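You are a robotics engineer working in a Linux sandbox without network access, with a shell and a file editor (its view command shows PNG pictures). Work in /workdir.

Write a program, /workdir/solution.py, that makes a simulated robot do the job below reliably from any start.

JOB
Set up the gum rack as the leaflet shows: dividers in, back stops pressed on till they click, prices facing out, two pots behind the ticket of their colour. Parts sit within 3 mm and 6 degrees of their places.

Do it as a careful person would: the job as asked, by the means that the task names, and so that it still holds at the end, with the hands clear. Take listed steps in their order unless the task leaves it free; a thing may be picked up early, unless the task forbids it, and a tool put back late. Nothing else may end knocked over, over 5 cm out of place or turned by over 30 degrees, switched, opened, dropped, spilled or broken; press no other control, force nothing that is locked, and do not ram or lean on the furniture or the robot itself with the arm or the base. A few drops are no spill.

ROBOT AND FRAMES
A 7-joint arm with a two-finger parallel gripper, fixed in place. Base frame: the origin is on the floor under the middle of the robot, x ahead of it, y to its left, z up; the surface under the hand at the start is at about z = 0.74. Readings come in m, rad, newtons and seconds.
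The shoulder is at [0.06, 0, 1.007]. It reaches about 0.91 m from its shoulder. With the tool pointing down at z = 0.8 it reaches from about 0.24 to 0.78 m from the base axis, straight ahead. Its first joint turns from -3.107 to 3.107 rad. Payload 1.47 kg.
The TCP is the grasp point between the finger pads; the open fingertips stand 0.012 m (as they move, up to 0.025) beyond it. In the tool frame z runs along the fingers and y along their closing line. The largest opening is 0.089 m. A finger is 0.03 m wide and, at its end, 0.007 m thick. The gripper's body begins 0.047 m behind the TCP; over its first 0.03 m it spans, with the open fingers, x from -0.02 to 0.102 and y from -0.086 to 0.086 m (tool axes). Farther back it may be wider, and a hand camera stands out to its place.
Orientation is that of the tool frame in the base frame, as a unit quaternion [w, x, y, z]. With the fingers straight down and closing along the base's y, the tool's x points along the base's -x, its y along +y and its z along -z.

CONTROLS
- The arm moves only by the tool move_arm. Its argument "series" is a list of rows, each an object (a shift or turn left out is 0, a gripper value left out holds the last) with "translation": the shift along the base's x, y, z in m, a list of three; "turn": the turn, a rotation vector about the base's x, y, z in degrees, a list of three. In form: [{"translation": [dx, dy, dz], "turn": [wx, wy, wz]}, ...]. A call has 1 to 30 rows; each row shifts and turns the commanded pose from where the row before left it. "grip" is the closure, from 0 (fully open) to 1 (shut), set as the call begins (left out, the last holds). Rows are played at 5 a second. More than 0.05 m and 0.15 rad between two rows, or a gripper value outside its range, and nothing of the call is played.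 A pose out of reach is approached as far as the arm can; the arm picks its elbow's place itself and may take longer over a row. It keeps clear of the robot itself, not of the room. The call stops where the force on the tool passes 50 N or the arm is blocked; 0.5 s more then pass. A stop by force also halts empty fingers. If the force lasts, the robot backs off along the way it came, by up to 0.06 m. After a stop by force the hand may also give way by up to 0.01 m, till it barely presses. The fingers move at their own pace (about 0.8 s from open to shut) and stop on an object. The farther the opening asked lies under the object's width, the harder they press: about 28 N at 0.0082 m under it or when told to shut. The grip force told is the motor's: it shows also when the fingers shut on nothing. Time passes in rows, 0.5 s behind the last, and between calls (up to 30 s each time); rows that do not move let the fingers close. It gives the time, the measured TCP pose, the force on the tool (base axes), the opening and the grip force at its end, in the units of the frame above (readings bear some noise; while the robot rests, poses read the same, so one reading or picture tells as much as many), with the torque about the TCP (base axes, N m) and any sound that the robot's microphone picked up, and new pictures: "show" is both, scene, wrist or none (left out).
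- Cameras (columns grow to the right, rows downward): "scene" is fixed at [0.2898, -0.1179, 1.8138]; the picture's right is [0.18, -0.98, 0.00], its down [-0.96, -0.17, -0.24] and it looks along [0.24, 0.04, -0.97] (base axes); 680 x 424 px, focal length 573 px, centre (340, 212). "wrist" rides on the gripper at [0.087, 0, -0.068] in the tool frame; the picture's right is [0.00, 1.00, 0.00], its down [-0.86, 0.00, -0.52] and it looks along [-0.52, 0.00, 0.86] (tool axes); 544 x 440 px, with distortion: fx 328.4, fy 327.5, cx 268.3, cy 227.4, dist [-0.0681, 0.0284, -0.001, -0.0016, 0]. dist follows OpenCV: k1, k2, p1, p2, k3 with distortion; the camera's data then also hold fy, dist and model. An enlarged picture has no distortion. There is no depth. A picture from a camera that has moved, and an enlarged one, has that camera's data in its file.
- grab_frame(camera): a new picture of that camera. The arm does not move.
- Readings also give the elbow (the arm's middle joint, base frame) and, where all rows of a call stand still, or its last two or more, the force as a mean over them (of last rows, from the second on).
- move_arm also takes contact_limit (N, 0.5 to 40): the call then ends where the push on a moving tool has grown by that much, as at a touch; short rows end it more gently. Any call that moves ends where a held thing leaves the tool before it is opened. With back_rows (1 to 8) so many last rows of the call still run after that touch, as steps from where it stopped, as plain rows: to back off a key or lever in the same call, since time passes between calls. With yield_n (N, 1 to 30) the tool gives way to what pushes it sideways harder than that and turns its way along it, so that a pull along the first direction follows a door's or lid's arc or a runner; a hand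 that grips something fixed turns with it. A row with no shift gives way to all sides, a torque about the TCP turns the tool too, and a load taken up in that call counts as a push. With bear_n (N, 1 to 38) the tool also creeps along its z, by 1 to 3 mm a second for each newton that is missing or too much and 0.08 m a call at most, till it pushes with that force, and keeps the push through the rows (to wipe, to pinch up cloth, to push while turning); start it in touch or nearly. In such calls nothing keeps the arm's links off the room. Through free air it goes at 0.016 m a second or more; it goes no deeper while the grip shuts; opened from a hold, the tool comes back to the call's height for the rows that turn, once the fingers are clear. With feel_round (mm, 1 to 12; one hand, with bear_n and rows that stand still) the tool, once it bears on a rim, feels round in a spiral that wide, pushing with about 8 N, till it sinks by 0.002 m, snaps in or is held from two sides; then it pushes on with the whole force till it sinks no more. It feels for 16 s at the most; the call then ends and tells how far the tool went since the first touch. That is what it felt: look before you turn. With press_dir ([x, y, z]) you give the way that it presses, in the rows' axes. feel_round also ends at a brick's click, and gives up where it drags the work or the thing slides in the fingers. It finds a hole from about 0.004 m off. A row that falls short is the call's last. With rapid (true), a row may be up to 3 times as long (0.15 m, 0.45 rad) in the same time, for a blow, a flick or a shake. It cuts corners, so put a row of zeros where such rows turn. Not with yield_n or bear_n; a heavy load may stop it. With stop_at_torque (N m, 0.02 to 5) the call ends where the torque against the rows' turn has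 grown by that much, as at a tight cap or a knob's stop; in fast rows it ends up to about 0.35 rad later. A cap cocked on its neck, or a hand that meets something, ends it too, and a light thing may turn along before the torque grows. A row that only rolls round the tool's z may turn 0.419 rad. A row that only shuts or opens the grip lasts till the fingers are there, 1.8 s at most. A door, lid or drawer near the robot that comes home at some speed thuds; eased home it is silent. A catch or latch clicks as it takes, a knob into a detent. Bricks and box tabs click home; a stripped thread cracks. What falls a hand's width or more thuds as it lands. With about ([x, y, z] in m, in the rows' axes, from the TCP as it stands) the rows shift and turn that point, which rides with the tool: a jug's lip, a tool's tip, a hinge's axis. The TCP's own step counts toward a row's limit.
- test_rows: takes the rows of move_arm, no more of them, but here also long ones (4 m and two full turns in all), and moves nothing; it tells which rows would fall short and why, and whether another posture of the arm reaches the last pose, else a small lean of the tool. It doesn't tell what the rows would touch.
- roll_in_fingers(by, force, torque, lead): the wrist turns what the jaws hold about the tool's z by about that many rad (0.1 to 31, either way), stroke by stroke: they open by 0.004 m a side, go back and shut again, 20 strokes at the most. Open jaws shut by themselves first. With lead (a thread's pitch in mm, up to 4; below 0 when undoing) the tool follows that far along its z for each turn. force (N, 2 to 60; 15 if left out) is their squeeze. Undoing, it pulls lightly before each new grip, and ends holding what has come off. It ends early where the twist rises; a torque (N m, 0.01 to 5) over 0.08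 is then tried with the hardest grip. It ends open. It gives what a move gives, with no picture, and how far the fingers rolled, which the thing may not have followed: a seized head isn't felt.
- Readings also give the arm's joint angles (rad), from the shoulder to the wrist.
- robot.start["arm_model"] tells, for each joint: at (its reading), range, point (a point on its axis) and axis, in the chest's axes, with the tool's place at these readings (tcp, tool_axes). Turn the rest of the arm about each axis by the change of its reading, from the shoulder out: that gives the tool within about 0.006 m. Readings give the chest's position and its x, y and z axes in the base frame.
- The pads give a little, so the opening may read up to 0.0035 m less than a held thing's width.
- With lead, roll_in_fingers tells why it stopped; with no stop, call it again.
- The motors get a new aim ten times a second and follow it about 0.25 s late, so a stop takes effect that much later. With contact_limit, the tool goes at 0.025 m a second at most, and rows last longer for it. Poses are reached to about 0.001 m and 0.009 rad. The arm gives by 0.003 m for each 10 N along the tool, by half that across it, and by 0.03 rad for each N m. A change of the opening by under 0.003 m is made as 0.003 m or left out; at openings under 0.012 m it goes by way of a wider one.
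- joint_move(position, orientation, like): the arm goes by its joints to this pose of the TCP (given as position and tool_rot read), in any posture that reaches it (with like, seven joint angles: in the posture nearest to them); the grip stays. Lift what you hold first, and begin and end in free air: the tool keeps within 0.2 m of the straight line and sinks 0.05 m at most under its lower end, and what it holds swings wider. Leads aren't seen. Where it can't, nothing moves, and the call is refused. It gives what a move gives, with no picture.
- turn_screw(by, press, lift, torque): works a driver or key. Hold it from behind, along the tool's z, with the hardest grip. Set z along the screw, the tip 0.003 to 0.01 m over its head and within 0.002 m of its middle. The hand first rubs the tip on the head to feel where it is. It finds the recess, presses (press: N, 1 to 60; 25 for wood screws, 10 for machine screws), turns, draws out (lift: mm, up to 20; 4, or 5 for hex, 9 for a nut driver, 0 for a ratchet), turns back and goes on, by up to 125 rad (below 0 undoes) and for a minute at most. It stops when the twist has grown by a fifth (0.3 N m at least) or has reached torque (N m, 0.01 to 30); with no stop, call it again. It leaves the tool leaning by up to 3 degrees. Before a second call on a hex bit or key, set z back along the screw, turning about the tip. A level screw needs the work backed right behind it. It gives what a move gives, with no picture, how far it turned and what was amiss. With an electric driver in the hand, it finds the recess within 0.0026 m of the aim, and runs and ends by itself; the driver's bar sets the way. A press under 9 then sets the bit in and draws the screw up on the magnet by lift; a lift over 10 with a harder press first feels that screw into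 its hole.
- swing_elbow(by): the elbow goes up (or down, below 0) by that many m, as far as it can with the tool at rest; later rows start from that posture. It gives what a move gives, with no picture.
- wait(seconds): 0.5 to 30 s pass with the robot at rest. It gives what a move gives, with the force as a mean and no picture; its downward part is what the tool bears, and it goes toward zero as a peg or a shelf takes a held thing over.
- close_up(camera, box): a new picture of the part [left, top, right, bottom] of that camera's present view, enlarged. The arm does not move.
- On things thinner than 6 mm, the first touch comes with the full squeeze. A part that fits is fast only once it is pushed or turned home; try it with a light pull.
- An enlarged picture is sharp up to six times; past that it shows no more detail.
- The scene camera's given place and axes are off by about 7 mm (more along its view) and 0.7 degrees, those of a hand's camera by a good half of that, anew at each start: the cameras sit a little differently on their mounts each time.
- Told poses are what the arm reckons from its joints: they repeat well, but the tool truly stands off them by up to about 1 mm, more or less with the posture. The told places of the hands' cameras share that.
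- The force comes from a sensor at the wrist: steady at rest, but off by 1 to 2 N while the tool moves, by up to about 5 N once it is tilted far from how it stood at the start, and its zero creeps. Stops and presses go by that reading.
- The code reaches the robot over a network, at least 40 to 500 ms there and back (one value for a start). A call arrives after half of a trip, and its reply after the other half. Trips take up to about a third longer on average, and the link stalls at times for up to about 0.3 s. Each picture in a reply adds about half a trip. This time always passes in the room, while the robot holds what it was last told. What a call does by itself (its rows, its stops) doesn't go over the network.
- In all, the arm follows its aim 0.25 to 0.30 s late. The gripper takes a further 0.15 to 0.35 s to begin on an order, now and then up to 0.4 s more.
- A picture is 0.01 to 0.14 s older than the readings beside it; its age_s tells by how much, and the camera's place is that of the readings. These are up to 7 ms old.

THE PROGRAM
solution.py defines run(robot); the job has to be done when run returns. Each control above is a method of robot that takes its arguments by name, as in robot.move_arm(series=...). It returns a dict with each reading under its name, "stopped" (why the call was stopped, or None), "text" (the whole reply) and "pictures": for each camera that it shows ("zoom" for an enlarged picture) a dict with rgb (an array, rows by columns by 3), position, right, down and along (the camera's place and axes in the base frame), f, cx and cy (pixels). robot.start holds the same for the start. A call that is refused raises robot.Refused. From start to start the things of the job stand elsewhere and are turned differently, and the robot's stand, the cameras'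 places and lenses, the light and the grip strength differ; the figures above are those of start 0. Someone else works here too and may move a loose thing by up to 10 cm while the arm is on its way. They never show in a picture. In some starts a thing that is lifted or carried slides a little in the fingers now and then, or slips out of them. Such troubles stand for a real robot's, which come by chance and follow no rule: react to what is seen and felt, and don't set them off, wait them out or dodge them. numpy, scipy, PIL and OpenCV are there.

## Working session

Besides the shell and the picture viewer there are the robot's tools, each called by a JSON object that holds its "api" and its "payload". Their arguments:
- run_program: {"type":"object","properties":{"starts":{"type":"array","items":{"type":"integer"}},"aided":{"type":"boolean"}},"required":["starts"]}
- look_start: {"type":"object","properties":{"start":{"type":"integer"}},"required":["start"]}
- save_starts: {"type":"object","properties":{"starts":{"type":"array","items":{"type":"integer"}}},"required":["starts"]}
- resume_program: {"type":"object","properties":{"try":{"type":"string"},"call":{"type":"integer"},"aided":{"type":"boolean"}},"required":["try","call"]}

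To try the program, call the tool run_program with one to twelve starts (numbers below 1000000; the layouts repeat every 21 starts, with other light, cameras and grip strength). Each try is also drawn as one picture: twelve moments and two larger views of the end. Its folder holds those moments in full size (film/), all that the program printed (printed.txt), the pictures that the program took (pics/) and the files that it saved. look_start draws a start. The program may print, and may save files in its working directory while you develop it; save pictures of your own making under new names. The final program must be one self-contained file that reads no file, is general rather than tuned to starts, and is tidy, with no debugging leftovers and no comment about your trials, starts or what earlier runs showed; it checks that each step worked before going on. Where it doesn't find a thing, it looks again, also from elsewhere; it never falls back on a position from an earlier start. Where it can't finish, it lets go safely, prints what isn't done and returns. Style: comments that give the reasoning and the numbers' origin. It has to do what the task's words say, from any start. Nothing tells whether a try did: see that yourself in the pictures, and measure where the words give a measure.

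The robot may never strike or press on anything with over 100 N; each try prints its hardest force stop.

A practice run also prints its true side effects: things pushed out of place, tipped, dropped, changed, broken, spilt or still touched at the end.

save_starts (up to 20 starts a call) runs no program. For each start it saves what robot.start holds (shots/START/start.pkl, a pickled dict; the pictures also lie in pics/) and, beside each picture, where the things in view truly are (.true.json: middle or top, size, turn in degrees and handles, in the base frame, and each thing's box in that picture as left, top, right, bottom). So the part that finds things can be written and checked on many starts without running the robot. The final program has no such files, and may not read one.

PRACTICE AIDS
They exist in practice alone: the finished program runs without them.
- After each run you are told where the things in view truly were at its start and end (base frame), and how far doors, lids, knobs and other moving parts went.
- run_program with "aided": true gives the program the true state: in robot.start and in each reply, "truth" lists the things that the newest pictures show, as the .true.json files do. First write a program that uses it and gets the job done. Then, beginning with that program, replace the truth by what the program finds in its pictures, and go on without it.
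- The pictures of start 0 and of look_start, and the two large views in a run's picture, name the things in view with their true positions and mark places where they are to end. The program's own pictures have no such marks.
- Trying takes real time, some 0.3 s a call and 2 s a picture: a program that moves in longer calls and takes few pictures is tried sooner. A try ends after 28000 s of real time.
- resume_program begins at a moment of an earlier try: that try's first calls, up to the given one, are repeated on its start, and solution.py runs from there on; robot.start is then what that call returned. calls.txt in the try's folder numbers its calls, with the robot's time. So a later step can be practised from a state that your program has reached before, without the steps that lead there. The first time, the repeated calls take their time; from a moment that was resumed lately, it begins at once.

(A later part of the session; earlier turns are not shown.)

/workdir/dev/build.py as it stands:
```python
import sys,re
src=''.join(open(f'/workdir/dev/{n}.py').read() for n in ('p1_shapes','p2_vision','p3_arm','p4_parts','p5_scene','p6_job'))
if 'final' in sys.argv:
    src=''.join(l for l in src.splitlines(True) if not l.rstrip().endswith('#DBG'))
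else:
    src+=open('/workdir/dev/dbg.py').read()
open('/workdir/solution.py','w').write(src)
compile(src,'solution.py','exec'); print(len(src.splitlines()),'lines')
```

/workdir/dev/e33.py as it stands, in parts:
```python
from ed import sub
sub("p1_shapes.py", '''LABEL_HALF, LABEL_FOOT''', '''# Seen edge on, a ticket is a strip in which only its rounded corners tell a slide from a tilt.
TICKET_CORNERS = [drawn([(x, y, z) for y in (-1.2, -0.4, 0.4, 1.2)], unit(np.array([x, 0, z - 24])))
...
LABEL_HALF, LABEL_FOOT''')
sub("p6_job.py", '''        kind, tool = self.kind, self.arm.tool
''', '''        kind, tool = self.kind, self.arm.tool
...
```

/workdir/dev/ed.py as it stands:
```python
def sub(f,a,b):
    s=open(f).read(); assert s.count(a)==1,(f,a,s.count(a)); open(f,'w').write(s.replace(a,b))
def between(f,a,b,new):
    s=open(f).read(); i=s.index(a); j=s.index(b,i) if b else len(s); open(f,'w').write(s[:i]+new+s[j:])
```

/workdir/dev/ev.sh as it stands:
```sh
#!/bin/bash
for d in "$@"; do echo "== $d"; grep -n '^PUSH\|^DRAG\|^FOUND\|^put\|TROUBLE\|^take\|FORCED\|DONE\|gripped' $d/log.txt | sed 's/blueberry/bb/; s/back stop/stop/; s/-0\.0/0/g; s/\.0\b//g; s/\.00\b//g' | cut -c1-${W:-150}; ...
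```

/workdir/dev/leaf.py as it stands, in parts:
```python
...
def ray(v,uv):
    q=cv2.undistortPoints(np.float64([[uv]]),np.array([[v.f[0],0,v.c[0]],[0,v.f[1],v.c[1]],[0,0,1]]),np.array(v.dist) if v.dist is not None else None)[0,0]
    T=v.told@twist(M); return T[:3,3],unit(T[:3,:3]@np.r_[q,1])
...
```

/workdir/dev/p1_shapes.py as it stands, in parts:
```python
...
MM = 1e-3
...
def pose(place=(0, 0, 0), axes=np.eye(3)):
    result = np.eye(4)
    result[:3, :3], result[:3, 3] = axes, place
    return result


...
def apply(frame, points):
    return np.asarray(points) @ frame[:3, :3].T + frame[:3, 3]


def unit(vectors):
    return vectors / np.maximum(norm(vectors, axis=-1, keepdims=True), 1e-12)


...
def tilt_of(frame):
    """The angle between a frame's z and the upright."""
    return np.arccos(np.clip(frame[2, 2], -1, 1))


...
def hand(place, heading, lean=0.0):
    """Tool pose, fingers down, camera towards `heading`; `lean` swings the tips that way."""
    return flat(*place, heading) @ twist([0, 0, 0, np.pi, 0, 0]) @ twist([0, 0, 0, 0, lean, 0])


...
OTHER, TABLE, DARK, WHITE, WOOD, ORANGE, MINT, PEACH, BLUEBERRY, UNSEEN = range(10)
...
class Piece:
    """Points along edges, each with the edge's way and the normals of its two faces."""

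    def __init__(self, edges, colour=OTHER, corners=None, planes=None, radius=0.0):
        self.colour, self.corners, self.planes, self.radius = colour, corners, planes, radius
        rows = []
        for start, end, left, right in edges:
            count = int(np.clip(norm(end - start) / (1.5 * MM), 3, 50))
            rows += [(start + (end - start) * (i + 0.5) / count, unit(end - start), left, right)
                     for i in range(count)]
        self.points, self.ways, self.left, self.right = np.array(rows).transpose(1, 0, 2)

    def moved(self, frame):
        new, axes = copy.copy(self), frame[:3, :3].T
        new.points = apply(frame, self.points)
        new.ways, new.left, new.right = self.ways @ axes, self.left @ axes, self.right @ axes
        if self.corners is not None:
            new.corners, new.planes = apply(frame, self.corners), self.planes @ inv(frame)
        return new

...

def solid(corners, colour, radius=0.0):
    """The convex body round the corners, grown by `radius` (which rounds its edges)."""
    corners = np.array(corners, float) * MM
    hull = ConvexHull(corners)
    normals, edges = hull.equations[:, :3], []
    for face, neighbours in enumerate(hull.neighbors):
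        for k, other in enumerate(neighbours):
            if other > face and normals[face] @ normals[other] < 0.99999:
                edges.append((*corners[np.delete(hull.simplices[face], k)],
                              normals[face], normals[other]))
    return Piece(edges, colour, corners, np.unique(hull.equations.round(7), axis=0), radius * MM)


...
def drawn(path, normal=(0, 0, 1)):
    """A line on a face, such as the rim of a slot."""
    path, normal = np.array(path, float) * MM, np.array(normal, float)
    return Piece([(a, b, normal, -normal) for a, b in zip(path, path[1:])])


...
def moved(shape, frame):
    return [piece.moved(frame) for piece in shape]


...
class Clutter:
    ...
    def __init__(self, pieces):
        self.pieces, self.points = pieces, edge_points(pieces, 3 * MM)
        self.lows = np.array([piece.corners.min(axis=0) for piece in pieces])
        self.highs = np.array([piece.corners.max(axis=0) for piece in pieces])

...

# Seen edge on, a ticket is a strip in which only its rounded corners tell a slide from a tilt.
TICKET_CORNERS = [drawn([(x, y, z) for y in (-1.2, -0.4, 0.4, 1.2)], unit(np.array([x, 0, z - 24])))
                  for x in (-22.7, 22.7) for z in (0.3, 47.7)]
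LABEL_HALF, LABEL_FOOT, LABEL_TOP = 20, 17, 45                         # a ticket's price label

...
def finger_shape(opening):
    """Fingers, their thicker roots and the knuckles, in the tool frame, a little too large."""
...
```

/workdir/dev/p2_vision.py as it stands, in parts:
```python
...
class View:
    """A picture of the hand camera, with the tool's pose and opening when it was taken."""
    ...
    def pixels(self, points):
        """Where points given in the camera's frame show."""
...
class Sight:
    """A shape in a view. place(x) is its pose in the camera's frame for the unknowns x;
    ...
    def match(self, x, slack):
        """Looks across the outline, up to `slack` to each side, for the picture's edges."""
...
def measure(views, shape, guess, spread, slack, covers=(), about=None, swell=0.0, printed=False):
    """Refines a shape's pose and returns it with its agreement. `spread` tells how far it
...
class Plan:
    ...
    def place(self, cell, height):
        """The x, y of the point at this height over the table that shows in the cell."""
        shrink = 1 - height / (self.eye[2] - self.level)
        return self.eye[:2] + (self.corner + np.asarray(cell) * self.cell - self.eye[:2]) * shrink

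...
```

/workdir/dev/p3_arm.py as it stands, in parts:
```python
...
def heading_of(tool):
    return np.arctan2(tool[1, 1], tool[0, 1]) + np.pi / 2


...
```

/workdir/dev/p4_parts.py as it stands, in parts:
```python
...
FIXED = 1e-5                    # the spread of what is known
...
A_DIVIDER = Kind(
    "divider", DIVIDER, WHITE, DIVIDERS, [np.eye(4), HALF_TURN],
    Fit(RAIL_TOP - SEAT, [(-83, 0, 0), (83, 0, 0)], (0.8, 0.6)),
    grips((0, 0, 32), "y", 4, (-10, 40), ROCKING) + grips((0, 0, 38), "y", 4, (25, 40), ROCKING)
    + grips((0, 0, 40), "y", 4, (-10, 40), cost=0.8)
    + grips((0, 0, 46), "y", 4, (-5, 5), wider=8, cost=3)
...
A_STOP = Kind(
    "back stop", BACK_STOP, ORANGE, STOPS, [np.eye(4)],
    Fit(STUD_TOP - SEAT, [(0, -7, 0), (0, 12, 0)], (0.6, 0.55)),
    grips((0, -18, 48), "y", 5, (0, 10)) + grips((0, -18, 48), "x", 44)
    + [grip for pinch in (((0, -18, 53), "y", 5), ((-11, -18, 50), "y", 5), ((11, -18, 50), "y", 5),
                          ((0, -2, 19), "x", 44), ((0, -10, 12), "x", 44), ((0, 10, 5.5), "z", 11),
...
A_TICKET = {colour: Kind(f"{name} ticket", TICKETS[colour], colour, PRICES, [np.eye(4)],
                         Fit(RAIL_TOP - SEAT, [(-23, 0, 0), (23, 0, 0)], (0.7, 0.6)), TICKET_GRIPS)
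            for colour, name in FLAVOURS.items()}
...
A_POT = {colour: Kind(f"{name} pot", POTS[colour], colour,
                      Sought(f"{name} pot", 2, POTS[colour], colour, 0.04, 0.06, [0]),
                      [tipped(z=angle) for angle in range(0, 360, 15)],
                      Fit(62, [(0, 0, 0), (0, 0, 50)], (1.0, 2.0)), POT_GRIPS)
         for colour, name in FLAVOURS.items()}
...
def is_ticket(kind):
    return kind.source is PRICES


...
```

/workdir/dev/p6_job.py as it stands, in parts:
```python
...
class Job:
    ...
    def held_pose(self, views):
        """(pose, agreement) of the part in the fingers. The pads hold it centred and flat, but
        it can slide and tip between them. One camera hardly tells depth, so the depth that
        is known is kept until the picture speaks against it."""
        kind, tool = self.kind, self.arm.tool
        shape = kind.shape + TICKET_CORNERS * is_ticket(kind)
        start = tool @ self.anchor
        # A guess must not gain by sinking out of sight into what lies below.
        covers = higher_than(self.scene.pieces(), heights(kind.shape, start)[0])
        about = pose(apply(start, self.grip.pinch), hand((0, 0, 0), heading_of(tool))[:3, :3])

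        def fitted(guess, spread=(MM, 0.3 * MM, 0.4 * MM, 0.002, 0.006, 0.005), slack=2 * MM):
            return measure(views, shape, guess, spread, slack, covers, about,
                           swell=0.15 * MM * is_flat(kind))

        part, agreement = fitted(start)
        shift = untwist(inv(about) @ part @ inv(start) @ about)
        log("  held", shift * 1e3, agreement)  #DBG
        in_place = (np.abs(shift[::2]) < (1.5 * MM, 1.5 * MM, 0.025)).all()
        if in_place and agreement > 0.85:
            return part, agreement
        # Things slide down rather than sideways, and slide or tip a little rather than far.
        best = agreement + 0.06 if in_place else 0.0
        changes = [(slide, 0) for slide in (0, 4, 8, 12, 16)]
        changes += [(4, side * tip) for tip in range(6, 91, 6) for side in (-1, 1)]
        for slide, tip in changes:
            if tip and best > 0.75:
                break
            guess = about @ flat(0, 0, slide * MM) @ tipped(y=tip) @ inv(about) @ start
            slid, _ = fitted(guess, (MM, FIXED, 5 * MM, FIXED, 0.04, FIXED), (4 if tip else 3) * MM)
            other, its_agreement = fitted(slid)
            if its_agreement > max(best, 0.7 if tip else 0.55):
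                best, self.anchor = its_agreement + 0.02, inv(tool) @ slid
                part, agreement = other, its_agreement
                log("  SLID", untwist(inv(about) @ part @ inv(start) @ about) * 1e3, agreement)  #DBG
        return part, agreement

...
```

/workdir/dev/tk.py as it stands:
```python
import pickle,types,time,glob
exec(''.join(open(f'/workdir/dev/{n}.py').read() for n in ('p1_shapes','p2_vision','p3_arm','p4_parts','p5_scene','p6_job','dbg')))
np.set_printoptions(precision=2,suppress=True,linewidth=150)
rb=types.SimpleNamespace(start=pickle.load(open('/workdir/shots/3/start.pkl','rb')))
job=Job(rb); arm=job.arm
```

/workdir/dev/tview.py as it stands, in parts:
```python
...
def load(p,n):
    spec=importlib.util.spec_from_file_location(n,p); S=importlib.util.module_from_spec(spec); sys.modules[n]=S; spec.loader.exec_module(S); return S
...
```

View /tmp/m.png

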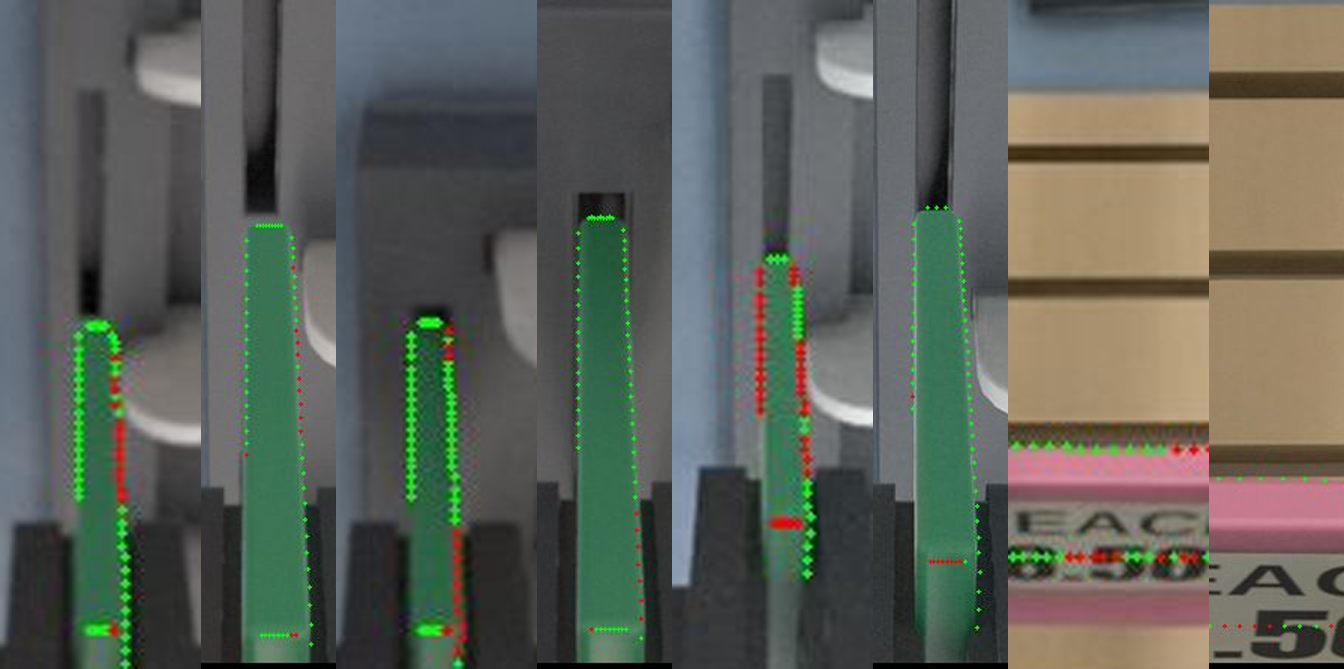

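```bash
cd /workdir/dev && cat > e34.py <<'EOF'
from ed import sub
sub("p6_job.py", '''        # Things slide down rather than sideways, and slide or tip a little rather than far.
        best = agreement + 0.06 if in_place else 0.0
        changes = [(slide, 0) for slide in (0, 4, 8, 12, 16)]
        changes += [(4, side * tip) for tip in range(6, 91, 6) for side in (-1, 1)]
''', '''        # Things slide down rather than sideways, and slide or tip a little rather than far.
        # A ticket is too light to tip far, and seen edge on it would suit any such guess.
        best = agreement + 0.06 if in_place else 0.0
        changes = [(slide, 0) for slide in (0, 4, 8, 12, 16)]
        if not is_ticket(kind):
            changes += [(4, side * tip) for tip in range(6, 91, 6) for side in (-1, 1)]
''')
EOF
python3 e34.py && python3 build.py; cp p6_job.py /tmp/p6_old.py; sed -i 's/shape = kind.shape + TICKET_CORNERS \* is_ticket(kind)/shape = kind.shape/' /tmp/p6_old.py; export OMP_NUM_THREADS=1 OPENBLAS_NUM_THREADS=1; (python3 theld3.py old ticket 700 & python3 theld3.py new ticket 700; wait); python3 theld4.py ticket | sed 's/  */ /g' | cut -c1-150; python3 - <<'EOF'
import pickle,numpy as np
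np.set_printoptions(precision=1,suppress=True,linewidth=150)
o,n=(pickle.load(open(f'/tmp/held_{v}.pkl','rb')) for v in ('old','new'))
ks=[k for k in o if o[k]['err'] is not None and np.abs(o[k]['err']).max()<20]
for d in (o,n):
    E=np.abs(np.array([d[k]['err'] for k in ks])); print(np.percentile(E[:,0],(50,90,95,99)),np.percentile(E[:,2],(50,90,95,99)),(E[:,0]>1.5).sum(),(E[:,2]>2.5).sum())
for k in ks:
    if abs(n[k]['err'][0])>1.6 or abs(n[k]['err'][2])>3: print(k[:-4],o[k]['err'],n[k]['err'],"%.2f"%n[k]['ag'],n[k]['slid'][[0,2,4]])
EOF
```

```text
2464 lines
ticket old 317 agree [83. 94. 98.] slid 21 err bad 7 of 272 [ 6.2 5.1 10.4]
ticket new 317 agree [81. 91. 96.] slid 30 err bad 5 of 272 [7.3 5.1 9.6]
030_start215/held026 ticket z822 old [-0. 0. 0.] 0.94 None new [ 2.3 3.3 -53.6] 0.93 None
030_start215/held022 ticket z822 old [ 0. 0. -0.] 0.93 None new [ 1.6 2.2 -36. ] 0.94 None
030_start214/held016 ticket z818 old [ 4. -8.9 -48. ] 0.88 None new [-0. 0. 0.] 0.84 None
027_start139/held002 ticket z826 old [0. 0. 0.] 0.94 [ 2.1 -0.4 5.9] new [ 3. 5.7 -45.1] 0.98 [ 0.1 -0.6 0.3]
026_start12/held018 ticket z821 old [ 0. -0. 0.] 0.92 [ 1.2 -0.1 -2. ] new [ 1.6 -2.4 -5.3] 0.91 [-0. -0.1 0.4]
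024_start129/held023 ticket z893 old [ 4. -2.9 -75.3] 0.92 [-2.3 -0.3 3.6] new [0. 0. 0.] 0.94 [-0.5 -0.5 0.7]
024_start129/held022 ticket z831 old [-0. 0. -0.] 0.91 [-2. 0. 5.5] new [-1.1 2.4 42.5] 0.95 [-1.4 -0. 3.1]
021_start92/held006 ticket z902 old [ 1.8 -2.9 -25. ] 0.90 [-2.7 -0. -5. ] new [ 3.9 -1.1 -71.3] 0.88 [-4.1 -0. -6.5]
021_start92/held005 ticket z900 old [ 2.5 -3.2 -33.1] 0.96 [-0.5 0.1 -1.5] new [-0.1 -3.4 16.5] 0.97 [-0.6 0.1 -1.1]
014_start46/held019 ticket z886 old [ 0. -2.1 0. ] 0.67 [-0.2 -3.2 0.9] new [-0. 0.1 0. ] 0.74 [-0.3 -1.1 -0.2]
014_start43/held017 ticket z893 old [ 1.4 -2.4 2. ] 0.86 [-1. 0.4 -2. ] new [0. 0. 0.] 0.80 [ 0.2 0.4 -4.5]
013_start52/held020 ticket z817 old [0. 0. 0.] 1.00 [ 2.1 0.2 -0.6] new [ 1.1 2.1 -16.5] 1.00 [ 1.5 0.2 -2.7]
[0.4 1.1 1.5 2.2] [0.9 1.9 2.4 5.2] 13 12
[0.5 1.3 1.6 2.4] [0.7 1.7 2.2 3.5] 18 8
026_start12/held022 [ 1.5  0.5 -1. ] [ 2.2  0.5 -0.9] 0.96 [-0.  0.  0.]
026_start12/held021 [ 1.9 -0.3 -1.9] [ 1.7 -0.4 -1.2] 0.99 [ -0.5  -2.6 -14.2]
024_start134/held017 [ 0.5 -0.7 -1. ] [ 2.1 -0.8 -1.6] 1.00 [ 0.  0. -0.]
024_start129/held022 [-2.   0.   5.5] [-1.4 -0.   3.1] 0.95 [-1.1  2.4 42.5]
024_start129/held021 [-3.1  0.1  7. ] [-3.1  0.1  7.1] 0.77 [  3.1   0.6 -35.5]
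023_start105/held011 [ 2.2 -0.2  2.5] [ 3.  -0.2  2.1] 0.94 [0. 0. 0.]
023_start105/held009 [ 1.5 -1.1  2.8] [ 1.6 -1.1  2.3] 1.00 [0. 0. 0.]
021_start92/held007 [-1.9 -0.  -2.7] [-2.  -0.  -2.7] 0.89 [-0.  0.  0.]
021_start92/held006 [-2.7 -0.  -5. ] [-4.1 -0.  -6.5] 0.88 [  3.9  -1.1 -71.3]
021_start91/held002 [0.5 0.8 1.8] [1.8 0.8 1.6] 0.94 [-0.  0.  0.]
015_start65/held026 [0.7 0.5 1.2] [1.8 0.5 1. ] 0.89 [0. 0. 0.]
014_start48/held022 [-1.   0.1  1.7] [-1.7  0.1  1.6] 0.97 [ 0.  0. -0.]
014_start48/held018 [-1.8  0.6  1.7] [-2.   0.6  1.6] 0.90 [0. 0. 0.]
014_start43/held017 [-1.   0.4 -2. ] [ 0.2  0.4 -4.5] 0.80 [0. 0. 0.]
013_start49/held017 [1.2 0.  1.1] [1.7 0.1 0.9] 0.92 [ 0. -0.  0.]
```

```bash
cd /workdir/dev && cat > tcre.py <<'EOF'
exec(open('/workdir/dev/tk.py').read())
KINDS={k.name:k for k in [A_DIVIDER,A_STOP,*A_TICKET.values(),*A_POT.values()]}
log=lambda *a:None
R=[]
for f in sorted(glob.glob('/workdir/runs/*/held*.pkl'))[::-1]:
    try: d=pickle.load(open(f,'rb'))
    except Exception: continue
    if 'ticket' not in d['name'] or 'pinch' not in d: continue
    kind=KINDS[d['name']]
    v=[View(dict(p,rgb=cv2.imdecode(p['rgb'],1)),d['tool'],d['w'],d['mount'],g,moved(kind.shape,d['anchor'])) for p,g in zip(d['pics'],d['gain'])][1]
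    v.middle=v.middle+0.5; v.in_hand=finger_shape(d['w'])
    start=d['tool']@d['anchor']
    if tilt_of(start)>0.05: continue
    about=pose(apply(start,d['pinch']),hand((0,0,0),heading_of(d['tool']))[:3,:3])
    part,ag=measure([v],kind.shape,start,(MM,0.3*MM,0.4*MM,0.002,0.006,0.005),2*MM,[],about,swell=0.15*MM)
    if ag<0.9: continue
    s=Sight(v,TICKET_CORNERS,lambda x: inv(v.camera)@part,moved(v.in_hand,inv(part)@v.tool)); s.match(None,1.5*MM)
    dy=(s.edges-v.pixels(apply(s.place(None),s.points)))[:,1]/s.scale*1e3
    near=apply(inv(v.tool)@part,s.points)[:,0]>0; top=s.points[:,2]>0.02
    row=[]
    for k in (near&top,near&~top):
        row+= [np.median(dy[k&s.clear]) if (k&s.clear).any() else np.nan, s.clear[k].mean() if k.any() else np.nan]
    R.append(row)
R=np.array(R); print(len(R)); 
for c in range(4): print(np.nanpercentile(R[:,c],(5,25,50,75,95)), np.isnan(R[:,c]).sum())
EOF
OMP_NUM_THREADS=1 python3 tcre.py; grep -n "Fit(" p4_parts.py | cut -c1-150; sed -n '/^class Fit/,/^$/p' p4_parts.py
```

```text
283
[-0.86  0.02  0.57  0.75  1.02] 16
[0.22 1.   1.   1.   1.  ] 9
[-0.27 -0.21 -0.19 -0.15 -0.09] 16
[1. 1. 1. 1. 1.] 13
143:    Fit(RAIL_TOP - SEAT, [(-83, 0, 0), (83, 0, 0)], (0.8, 0.6)),
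150:    Fit(STUD_TOP - SEAT, [(0, -7, 0), (0, 12, 0)], (0.6, 0.55)),
162:                         Fit(RAIL_TOP - SEAT, [(-23, 0, 0), (23, 0, 0)], (0.7, 0.6)), TICKET_GRIPS)
169:                      Fit(62, [(0, 0, 0), (0, 0, 50)], (1.0, 2.0)), POT_GRIPS)
class Fit:
    """How a part's foot enters its place, in millimetres."""
    depth: float        # from this height over the place it can catch
    marks: list         # points that have to meet the place ...
    play: tuple         # ... within so much along x and y
```

```bash
cd /workdir/dev && cat > e35.py <<'EOF'
from ed import sub
sub("p1_shapes.py", '''# Seen edge on, a ticket is a strip in which only its rounded corners tell a slide from a tilt.
TICKET_CORNERS = [drawn([(x, y, z) for y in (-1.2, -0.4, 0.4, 1.2)], unit(np.array([x, 0, z - 24])))
                  for x in (-22.7, 22.7) for z in (0.3, 47.7)]
''', '')
sub("p1_shapes.py", '''    def __init__(self, edges, colour=OTHER, corners=None, planes=None, radius=0.0):
''', '''    def __init__(self, edges, colour=OTHER, corners=None, planes=None, radius=0.0, fewest=3):
''')
sub("p1_shapes.py", "(1.5 * MM), 3, 50))", "(1.5 * MM), fewest, 50))")
sub("p1_shapes.py", '''def solid(corners, colour, radius=0.0):
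    """The convex body round the corners, grown by `radius` (which rounds its edges)."""
''', '''def solid(corners, colour, radius=0.0, fewest=3):
    """The convex body round the corners, grown by `radius` (which rounds its edges). Even a
    short edge gets `fewest` points."""
''')
sub("p1_shapes.py", '''    return Piece(edges, colour, corners, np.unique(hull.equations.round(7), axis=0), radius * MM)
''', '''    planes = np.unique(hull.equations.round(7), axis=0)
    return Piece(edges, colour, corners, planes, radius * MM, fewest)
''')
sub("p6_job.py", '''        shape = kind.shape + TICKET_CORNERS * is_ticket(kind)
''', '''        shape, loose = kind.shape, (MM, FIXED, 5 * MM, FIXED, 0.04, FIXED)
        if is_ticket(kind):
            # Seen edge on, only its short end tells anything, and cannot tell a slide from a tilt.
            shape = [solid(piece.corners / MM, piece.colour, piece.radius / MM, 12) for piece in shape]
            loose = (0.2 * MM, FIXED, 5 * MM, FIXED, 0.004, FIXED)
''')
sub("p6_job.py", '''            slid, _ = fitted(guess, (MM, FIXED, 5 * MM, FIXED, 0.04, FIXED), (4 if tip else 3) * MM)
''', '''            slid, _ = fitted(guess, loose, (4 if tip else 3) * MM)
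''')
EOF
python3 e35.py && python3 build.py; sed -i 's/    for v in views: v.in_hand=finger_shape(d\[.w.\])/    for v in views: v.in_hand=finger_shape(d["w"]); v.middle=v.middle+0.5*(f<"\/workdir\/runs\/031")/' theld3.py; cat >> theld4.py <<'EOF'
ks=[k for k in o if o[k]['err'] is not None and np.abs(o[k]['err']).max()<20]
for d in (o,n):
    E=np.abs(np.array([d[k]['err'] for k in ks])); print(np.percentile(E[:,0],(50,90,95,99)),np.percentile(E[:,2],(50,90,95,99)),(E[:,0]>1.5).sum(),(E[:,2]>2.5).sum())
for k in ks:
    if abs(n[k]['err'][0])>1.6 or abs(n[k]['err'][2])>3: print(k[:-4],o[k]['err'],n[k]['err'],"%.2f"%n[k]['ag'],n[k]['slid'][[0,2,4]])
print([(k[:-4],n[k]['slid'][2].round(1)) for k in n if abs(n[k]['slid'][2])>0.01])
EOF
export OMP_NUM_THREADS=1 OPENBLAS_NUM_THREADS=1; (python3 theld3.py old ticket 700 & python3 theld3.py new ticket 700; wait); python3 theld4.py ticket | sed 's/  */ /g; s/np.float64//g' | cut -c1-900
```

```text
2467 lines
ticket old 317 agree [80. 91. 95.] slid 19 err bad 6 of 272 [ 6. 5. 10.2]
ticket new 317 agree [79. 90. 96.] slid 17 err bad 7 of 272 [5.9 5.1 9.9]
030_start214/held024 ticket z817 old [ 3.3 -9.8 -37.6] 0.90 None new [ 0. 0. -0.] 0.81 None
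030_start214/held018 ticket z830 old [ 6.1 4.9 -84.2] 0.87 None new [ 0. -5.2 0.2] 0.86 None
030_start214/held017 ticket z906 old [ 0. 0. -0.] 0.72 None new [-0. 4.8 -0. ] 0.73 None
030_start214/held016 ticket z818 old [ 3.7 -9.4 -40.1] 0.83 None new [-0. 0. 0.] 0.81 None
027_start139/held001 ticket z899 old [-2.1 -4.8 33.1] 0.82 [1.9 0.5 5.4] new [-0. 0. 0.] 0.80 [0.3 0.4 0.6]
024_start129/held021 ticket z911 old [ 2. 3.4 -26.3] 0.91 [-1.8 0.1 4.3] new [ 0. 0. -0.] 0.71 [0. 0.1 7.7]
014_start46/held021 ticket z804 old [0. 0. 0.] 0.83 [ 0.5 -0.7 1. ] new [ -0. -13.8 0. ] 0.81 [ 0.5 -0.7 14.5]
014_start46/held019 ticket z886 old [ 0. -10. 0.] 0.67 [0.7 0.7 9.5] new [ 0. 0. -0.] 0.48 [-0.3 -4.2 -0.3]
[0.4 1. 1.4 2. ] [0.9 1.9 2.4 5.4] 9 12
[0.4 1. 1.3 2. ] [0.9 1.9 2.3 5.6] 7 10
027_start139/held002 [ 2. -0.5 6. ] [ 2. -0.5 5.9] 0.99 [0. 0. 0.]
024_start129/held022 [-1.9 0.1 5.5] [-1.9 0.1 5.5] 0.89 [-0. 0. -0.]
024_start129/held021 [-1.8 0.1 4.3] [0. 0.1 7.7] 0.71 [ 0. 0. -0.]
023_start105/held011 [ 2.1 -0.3 2.5] [ 2.2 -0.3 2.5] 0.99 [0. 0. 0.]
023_start105/held010 [ 1.1 -1. 3.2] [ 1.1 -1. 3.2] 0.90 [0. 0. 0.]
021_start92/held007 [-1.9 -0.1 -2.7] [-1.9 -0.1 -2.7] 0.95 [-0. 0. 0.]
021_start92/held006 [-1.1 -0. -2.7] [-1.4 -0.1 -3.1] 0.94 [-0. -4.8 0.3]
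014_start48/held018 [-1.8 0.7 1.8] [-1.7 0.7 1.8] 0.90 [0. 0. 0.]
014_start46/held021 [ 0.5 -0.7 1. ] [ 0.5 -0.7 14.5] 0.81 [ -0. -13.8 0. ]
013_start52/held020 [ 2.1 0.3 -0.5] [ 2.1 0.3 -0.5] 0.98 [0. 0. 0.]
[('030_start215/held025', (11.0)), ('030_start215/held024', (-6.2)), ('030_start215/held021', (6.2)), ('030_start214/held018', (-5.2)), ('030_start214/held017', (4.8)), ('026_start12/held021', (-3.8)), ('026_start12/held017', (-4.9)), ('024_start133/held019', (-6.2)), ('024_start129/held020', (-4.7)), ('024_start129/held019', (-4.3)), ('021_start92/held008', (2.9)), ('021_start92/held006', (-4.8)), ('021_start92/held005', (-3.5)), ('014_start52/held015', (-3.2)), ('014_start46/held021', (-13.8)), ('014_start46/held020', (-0.4)), ('014_start43/held017', (-5.4))]
```

```bash
cd /workdir/dev && sed -n 60,172p p4_parts.py
```

```text
    cost: float = 0.0


@dataclass(eq=False)
class Kind:
    """A kind of part."""
    name: str
    shape: list
    colour: int
    source: Sought      # the part itself, or the stand that it comes in
    twins: list         # the turns that leave it as it was
    fit: Fit
    grips: list


def grips(point, axis, width, leans=(1, 0), rolls=(0,), wider=WIDER, cost=0.0, by_tips=False):
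    """The grips from all round at a point (mm), closing along an axis of the part. Those
    within `leans` (degrees from straight above) can seat it."""
    across = {"x": tipped(z=90), "y": np.eye(4), "z": tipped(x=90)}[axis]
    point, reach, found = np.array(point) * MM, finger_reach(width * MM), []
    for heading, lean, roll in itertools.product((0, np.pi), range(-180, 180, 5), rolls):
        turn = across @ hand((0, 0, 0), heading, lean * DEG)
        pad = (0, 0, reach - 10 * MM)
        if by_tips:     # the part lies flat, so the tips just skim the table, nearly level
            pad = (14 * MM * np.sign(round(turn[1, 0] * turn[1, 2], 3)), 0, reach - 0.7 * MM)
            if abs(turn[1, 2]) < np.cos(11 * DEG):
                continue
        # A slant takes up room along some 50 mm of the fingers.
        opening = min((width + wider + 50 * abs(roll) * DEG) * MM, FULL_OPENING)
        found.append(Grip(pose(point) @ turn @ inv(pose(pad)), point, width * MM, opening, by_tips,
                          roll * DEG, leans[0] <= lean <= leans[1], cost + 6 * abs(roll) * DEG))
    return found


def edge_grips(point, axis, width, cost=0.0):
    """Grips by the edges of a flat part that lies, also with the jaws barely wider."""
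    return (grips(point, axis, width, wider=10, cost=cost, by_tips=True)
            + grips(point, axis, width, wider=5, cost=cost + 0.5, by_tips=True))


def gripping(part, grip):
    """The tool's pose for taking a part. One that leans a little is set straight by the pads."""
    tool = part @ grip.tool
    slope = np.arcsin(tool[2, 1])
    if abs(slope) > SLIGHT:
        return tool
    about = hand(apply(part, grip.pinch), heading_of(tool))
    return about @ twist([0, 0, 0, slope + grip.roll, 0, 0]) @ inv(about) @ tool


def backed(tool, by=HOVER):
    return tool @ flat(0, 0, -by)


def resting(shape, turn):
    """The pose in which the turned shape rests on the origin."""
    x, y, _ = apply(turn, middle_of(shape))
    return flat(-x, -y, -heights(shape, turn)[0]) @ turn


def settled(shape, part):
    """The pose, turned about the part's middle until the nearest large face is down."""
    hull = ConvexHull(apply(part, corners_of(shape)))
    sides = hull.points[hull.simplices[:, 1:]] - hull.points[hull.simplices[:, :1]]
    areas = norm(np.cross(sides[:, 0], sides[:, 1]), axis=1) / 2
    normals = hull.equations[areas > 30 * MM ** 2, :3]
    turn = Rotation.align_vectors([(0, 0, -1)], [normals[normals[:, 2].argmin()]])[0].as_matrix()
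    middle = apply(part, middle_of(shape))
    return pose(middle, turn) @ pose(-middle) @ part


THE_DECK = Sought("deck", 1, DECK, DARK, 0.2, 0.012, ALL_ROUND)
DIVIDERS = Sought("divider stand", 1, DIVIDER_STAND, WOOD, 0.15, 0.022, ALL_ROUND[:15],
                  DIVIDER_SLOTS, DIVIDER)
PRICES = Sought("ticket stand", 1, TICKET_STAND, WOOD, 0.09, 0.022, ALL_ROUND[:15],
                TICKET_SLOTS, TICKETS[OTHER])
STOPS = Sought("back stop", 3, BACK_STOP, ORANGE, 0.05, 0.03, ALL_ROUND)

# A flat part can rock by about 6 degrees in its stand, which gains 20 mm of reach. The high
# grips and those that cannot seat a part are for picking it up after a fall.
ROCKING = range(-6, 7, 2)
A_DIVIDER = Kind(
    "divider", DIVIDER, WHITE, DIVIDERS, [np.eye(4), HALF_TURN],
    Fit(RAIL_TOP - SEAT, [(-83, 0, 0), (83, 0, 0)], (0.8, 0.6)),
    grips((0, 0, 32), "y", 4, (-10, 40), ROCKING) + grips((0, 0, 38), "y", 4, (25, 40), ROCKING)
    + grips((0, 0, 40), "y", 4, (-10, 40), cost=0.8)
    + grips((0, 0, 46), "y", 4, (-5, 5), wider=8, cost=3)
    + [grip for x in (0, 35, 62) for grip in edge_grips((x, 0, 21.9), "z", 43.7, x / 100)])
A_STOP = Kind(
    "back stop", BACK_STOP, ORANGE, STOPS, [np.eye(4)],
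    Fit(STUD_TOP - SEAT, [(0, -7, 0), (0, 12, 0)], (0.6, 0.55)),
    grips((0, -18, 48), "y", 5, (0, 10)) + grips((0, -18, 48), "x", 44)
    + [grip for pinch in (((0, -18, 53), "y", 5), ((-11, -18, 50), "y", 5), ((11, -18, 50), "y", 5),
                          ((0, -2, 19), "x", 44), ((0, -10, 12), "x", 44), ((0, 10, 5.5), "z", 11),
                          ((-11, -18, 31), "z", 62), ((11, -18, 31), "z", 62))
       for grip in grips(*pinch, rolls=range(-20, 21, 10))])
TICKET_GRIPS = (grips((0, 0, 36), "y", 4, (-10, 40), ROCKING)
                + grips((0, 0, 41), "y", 4, (25, 40), ROCKING)
                + grips((0, 0, 42), "y", 4, (-10, 20), cost=0.8)
                + [grip for x in (-9, 9) for z in (15, 34) for grip in grips((x, 0, z), "y", 4)]
                + edge_grips((0, 0, 24), "x", 46) + edge_grips((0, 0, 24), "z", 48))
A_TICKET = {colour: Kind(f"{name} ticket", TICKETS[colour], colour, PRICES, [np.eye(4)],
                         Fit(RAIL_TOP - SEAT, [(-23, 0, 0), (23, 0, 0)], (0.7, 0.6)), TICKET_GRIPS)
            for colour, name in FLAVOURS.items()}
POT_GRIPS = (grips((0, 0, 75.5), "y", 34.6, (-10, 40)) + grips((0, 0, 32), "y", 50.5)
             + grips((0, 0, 40.2), "z", 80.4))
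A_POT = {colour: Kind(f"{name} pot", POTS[colour], colour,
                      Sought(f"{name} pot", 2, POTS[colour], colour, 0.04, 0.06, [0]),
                      [tipped(z=angle) for angle in range(0, 360, 15)],
                      Fit(62, [(0, 0, 0), (0, 0, 50)], (1.0, 2.0)), POT_GRIPS)
         for colour, name in FLAVOURS.items()}
ALL_SOUGHT = [THE_DECK, DIVIDERS, PRICES, STOPS] + [kind.source for kind in A_POT.values()]
```

```bash
cd /workdir && awk 'length>100' solution.py | grep -v "#DBG\|^def dbg\|DBG" | head -3; W=150 bash dev/ev.sh runs/029_start19 | sed -n '/bb ticket/,$p' | tail -32 | cut -c1-150; ls runs/029_start19/stray*.pkl | wc -l; sed -n 1,58p dev/p4_parts.py | grep -v "^$" | head -60
```

```text
            shape = [solid(piece.corners / MM, piece.colour, piece.radius / MM, 12) for piece in shape]
            u = untwist(v); return "<" + " ".join(f"{x*1e3:.1f}" for x in u[:3]) + "|" + " ".join(f"{x/DEG:.1f}" for x in u[3:]) + ">"
            im = (255 * (s.view.rgb[:, :, ::-1] / 255) ** 0.7).astype(np.uint8); im = cv2.copyMakeBorder(im, 0, 600, 0, 0, 0)[:446].copy()
1693:FOUND bb ticket <493.8 6.2 753|-50.8 -92.4 92.4>
1699:DRAG bb ticket <473.5 -6.6 778.4|178.6 22.1 0> [18.27 8.13 0]
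1760:FOUND bb ticket <511.4 14.4 752.1|-50.8 -92.4 92.4>
1765:DRAG bb ticket <491.1 1.5 777.4|178.4 23.8 0> [-18.27 -8.13 0]
1913:FOUND bb ticket <493 6 752.2|-50.8 -92.3 92.3>
1918:DRAG bb ticket <472.7 -6.8 777.5|141.9 -110.7 0> [18.27 8.13 0]
1971:FOUND bb ticket <510.3 13.5 752.5|-50.9 -92.2 92.2>
1977:DRAG bb ticket <489.9 0.8 777.8|127.2 127.4 0> [-18.27 -8.13 0]
2152:FOUND bb ticket <492.4 5.1 752.4|-51.2 -91.9 91.9>
2157:DRAG bb ticket <472 -7.5 777.7|128.4 126.1 0> [18.27 8.13 0]
2237:FOUND bb ticket <510.3 13.4 752.5|-51.5 -91.7 91.7>
2242:TROUBLE there is no way to move the bb ticket
2299:FOUND bb ticket <509.8 13.9 751.2|-51.3 -91.8 91.8>
2305:DRAG bb ticket <489.3 1.3 776.5|178.4 23.8 0> [-18.27 -8.13 0]
2477:FOUND bb ticket <470.9 12.9 769.1|70.4 76.4 -14.9>
2482:PUSH-NUDGE bb ticket <517.8 12.1 786.8|154.7 -92 0> [-27.24 -14.80 0]
2515:TROUBLE no bb ticket is to be found
2679:FOUND bb ticket <471.9 12.5 772.5|72.4 73.3 -13.3>
2684:PUSH-NUDGE bb ticket <520 11.2 791.4|175 42.3 0> [-45.37 -23.30 0]
2858:FOUND bb ticket <469 18.1 772.3|67.9 66.4 -17.5>
2863:DRAG bb ticket <479.1 8.9 806.9|134.6 -103.7 17.7> [-18.27 -8.13 0]
2991:FOUND bb ticket <494.9 5.7 750.1|-51.5 -91.6 91.6>
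2997:DRAG bb ticket <474.4 -6.7 775.4|165.7 -70.2 0> [18.27 8.13 0]
3055:FOUND bb ticket <510.5 15.2 754.5|-51.3 -91.9 91.9>
3060:DRAG bb ticket <490.1 2.6 779.8|156.2 -89.5 0> [-18.27 -8.13 0]
3128:FOUND bb ticket <494.5 5.7 752.7|-51.8 -91.3 91.3>
3134:DRAG bb ticket <473.9 -6.6 778|178.6 22.1 0> [18.27 8.13 0]
3192:FOUND bb ticket <512.2 13.6 752.7|-51.9 -91.3 91.3>
3197:DRAG bb ticket <491.6 1.3 778|127.5 -127.1 0> [-18.27 -8.13 0]
3230:TROUBLE no bb ticket is to be found
3396:FOUND bb ticket <478.9 -17.1 786.8|82.6 145.4 55.5>
3401:PUSH-NUDGE bb ticket <452.4 -22.2 808.6|175.5 40.1 0> [117.99 56.91 0]
16
# ---------------------------------------------------------------- the parts
HALF_TURN = tipped(z=180)
ALL_ROUND = np.arange(0, 360, 12) * DEG
FIXED = 1e-5                    # the spread of what is known
WIDER = 14                      # mm; the jaws open this much wider than the part
SLIGHT = 8 * DEG                # a part that leans less than this counts as upright
# A flat part that lies is stood up against a low wall: laid over its edge at the first slope
# (degrees), and its foot pushed in until it has the second. At 85 it would rock back.
ASLANT, STEEP, PUSH_IN = 33, 78, 30 * MM
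HOVER = 45 * MM                 # from this far back the hand makes straight for a part
@dataclass(eq=False)
class Sought:
    """A thing that stands on the table (see Plan.find). A stand has slots for a part."""
    name: str
    count: int
    shape: list
    colour: int
    size: float
    height: float
    turns: np.ndarray
    slots: list = ()
    part: list = ()
@dataclass
class Fit:
    """How a part's foot enters its place, in millimetres."""
    depth: float        # from this height over the place it can catch
    marks: list         # points that have to meet the place ...
    play: tuple         # ... within so much along x and y
@dataclass(eq=False)
class Goal:
    """A place for a part."""
    holder: Sought      # the deck or a stand; None for the bare table
    seat: np.ndarray    # an upright frame at the part's foot, in the holder's frame
    rest: np.ndarray    # the part's pose in that frame
    fit: Fit = None     # if the part is to go in, and not merely to be set down
    def is_wall(self):
        return self.holder is not None and self.fit is None
@dataclass(eq=False)
class Grip:
    """A way to hold a part."""
    tool: np.ndarray    # the tool's pose and ...
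    pinch: np.ndarray   # ... the point between the pads, in the part's frame
    width: float
    opening: float      # on the way in and out
    by_tips: bool       # whether only the fingers' very tips get hold
    roll: float = 0.0   # by this much the part is rocked as the pads close
```

```bash
cd /workdir && sed -n '/^SEAT/,/^TICKETS/p' dev/p1_shapes.py | cut -c1-110; sed -n '/^def finger_shape/,$p' dev/p1_shapes.py; sed -n '/^class Clutter/,/^def /p' dev/p1_shapes.py | head -40; sed -n '/^def leaning_places/,/^def steps_for/p' dev/p4_parts.py
```

```text
SEAT = 11.3                 # the height at which parts come to rest on the deck, by touch
DECK = ([block((-103.9, 103.9), (-96.45, 96.45), (0, FLOOR), DARK),
         block((-103.9, 103.9), (-96.45, -72.7), (FLOOR, RAIL_TOP), DARK),
         block((-103.9, 103.9), (77.6, 96.45), (FLOOR, RAIL_TOP), DARK)]
        + [block((x - 3.95, x + 3.95), (46.6, 64.45), (FLOOR, STUD_TOP), WHITE) for x in LANES]
        + [rim(x, 23.7, -90.1, -84.95, RAIL_TOP) for x in LANES]
        + [rim(x, 2.6, *ys, RAIL_TOP, closed=False)
           for x in NOTCHES for ys in ((-72.7, -81.3), (77.6, 86.25))])

# Flat parts lie along x, and the fingers close on them along y.
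DIVIDER = [solid([(side * x, y, z) for side in (-1, 1) for y in (-1.7, 1.7)
                  for x, z in [(82.65, 0.3)] + [(71.15 + 11.5 * np.cos(a), 32.2 + 11.5 * np.sin(a))
                                                for a in np.linspace(0, np.pi / 2, 5)]],
                 WHITE, 0.3)]
BACK_STOP = ([block((-22, 22), (-20.5, -15.55), (0, 62), ORANGE, 1.5),
              block((-21.9, 21.9), (-15.55, 20.4), (0, 11), ORANGE, 0.3),
              rim(0, 4.6, -7, 12, 11)]
             + [solid([(side * x, y, z) for x in (17.7, 20.5)
                       for y, z in ((-15.55, 11), (14.2, 11), (-15.55, 35.7))], ORANGE)
                for side in (-1, 1)])
TICKETS = {colour: [block((-23, 23), (-2, 2), (0, 48), colour, 0.8)]   # price towards -y
def finger_shape(opening):
    """Fingers, their thicker roots and the knuckles, in the tool frame, a little too large."""
    gap, tip = opening / 2 / MM, finger_reach(opening) / MM
    return [block((-depth, depth), (side * inner, side * outer), (tip - back, tip - front), DARK)
            for side in (-1, 1)
            for depth, inner, outer, front, back in ((16, gap, gap + 6.5, 0, 45),
                                                     (14, gap, gap + 12, 16, 45),
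                                                     (21, gap - 3, gap + 22, 35, 75))]


# The tip and the outer edge of each shut finger, on the side that faces the camera.
SHUT_FINGERS = [drawn([(15, side * y, z) for y, z in path], (1, 0, 0))
                for side in (-1, 1) for path in (((1.5, 23.4), (5.6, 23.4)), ((6, 22.4), (6, 9)))]
# The gripper's body, its camera and the arm's last link, as the robot's description bounds them.
HAND_BODY = [block((-25, 25), (-86, 86), (-77, -47), DARK),
             block((0, 105), (-35, 35), (-125, -47), DARK),
             solid([(50 * np.cos(a), 50 * np.sin(a), z)
                    for a in np.arange(0, 360, 30) * DEG for z in (-77, -300)], DARK)]
class Clutter:
    """What stands on the table, for telling how much room a move leaves."""

    def __init__(self, pieces):
        self.pieces, self.points = pieces, edge_points(pieces, 3 * MM)
        self.lows = np.array([piece.corners.min(axis=0) for piece in pieces])
        self.highs = np.array([piece.corners.max(axis=0) for piece in pieces])

    def room(self, shape, frame, enough=6 * MM):
        """How far a shape at this pose stays from it all, counted up to `enough`."""
        room = enough
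        for piece in bodies(shape):
            corners = apply(frame, piece.corners)
            low, high = corners.min(axis=0) - enough, corners.max(axis=0) + enough
            near = np.flatnonzero(((self.lows < high) & (self.highs > low)).all(axis=1))
            if len(near):
                points = self.points[((self.points > low) & (self.points < high)).all(axis=1)]
                room = min(room, gap([piece], apply(inv(frame), points)),
                           gap([self.pieces[i] for i in near], corners))
        return room


# Every shape has its origin in the middle of its underside. The deck's front is towards -y.
LANES = (-62, 0, 62)
NOTCHES = (-93, -31, 31, 93)
FLOOR, STUD_TOP, RAIL_TOP = 10, 18, 24.1
SEAT = 11.3                 # the height at which parts come to rest on the deck, by touch
DECK = ([block((-103.9, 103.9), (-96.45, 96.45), (0, FLOOR), DARK),
         block((-103.9, 103.9), (-96.45, -72.7), (FLOOR, RAIL_TOP), DARK),
         block((-103.9, 103.9), (77.6, 96.45), (FLOOR, RAIL_TOP), DARK)]
        + [block((x - 3.95, x + 3.95), (46.6, 64.45), (FLOOR, STUD_TOP), WHITE) for x in LANES]
        + [rim(x, 23.7, -90.1, -84.95, RAIL_TOP) for x in LANES]
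        + [rim(x, 2.6, *ys, RAIL_TOP, closed=False)
           for x in NOTCHES for ys in ((-72.7, -81.3), (77.6, 86.25))])

# Flat parts lie along x, and the fingers close on them along y.
DIVIDER = [solid([(side * x, y, z) for side in (-1, 1) for y in (-1.7, 1.7)
                  for x, z in [(82.65, 0.3)] + [(71.15 + 11.5 * np.cos(a), 32.2 + 11.5 * np.sin(a))
                                                for a in np.linspace(0, np.pi / 2, 5)]],
                 WHITE, 0.3)]
def leaning_places(holder, turn):
    """Goals for holding a flat part aslant over a side of the deck or a stand, with 6 mm or
    more of it beyond that edge. The seat's y points into the side."""
    rest = flat(0, -33 * MM, 6 * MM) @ tipped(x=ASLANT - 90) @ turn
    goals = []
    for piece, yaw in itertools.product(bodies(holder.shape), range(0, 360, 90)):
        corners = apply(tipped(z=-yaw), piece.corners)
        low, high = corners.min(axis=0) - piece.radius, corners.max(axis=0) + piece.radius
        goals += [Goal(holder, tipped(z=yaw) @ flat(x, low[1]), rest)
                  for x in np.arange(low[0] + 0.025, high[0] - 0.025, 0.014) if high[2] > 0.02]
    return goals


def steps_for(lanes):
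```

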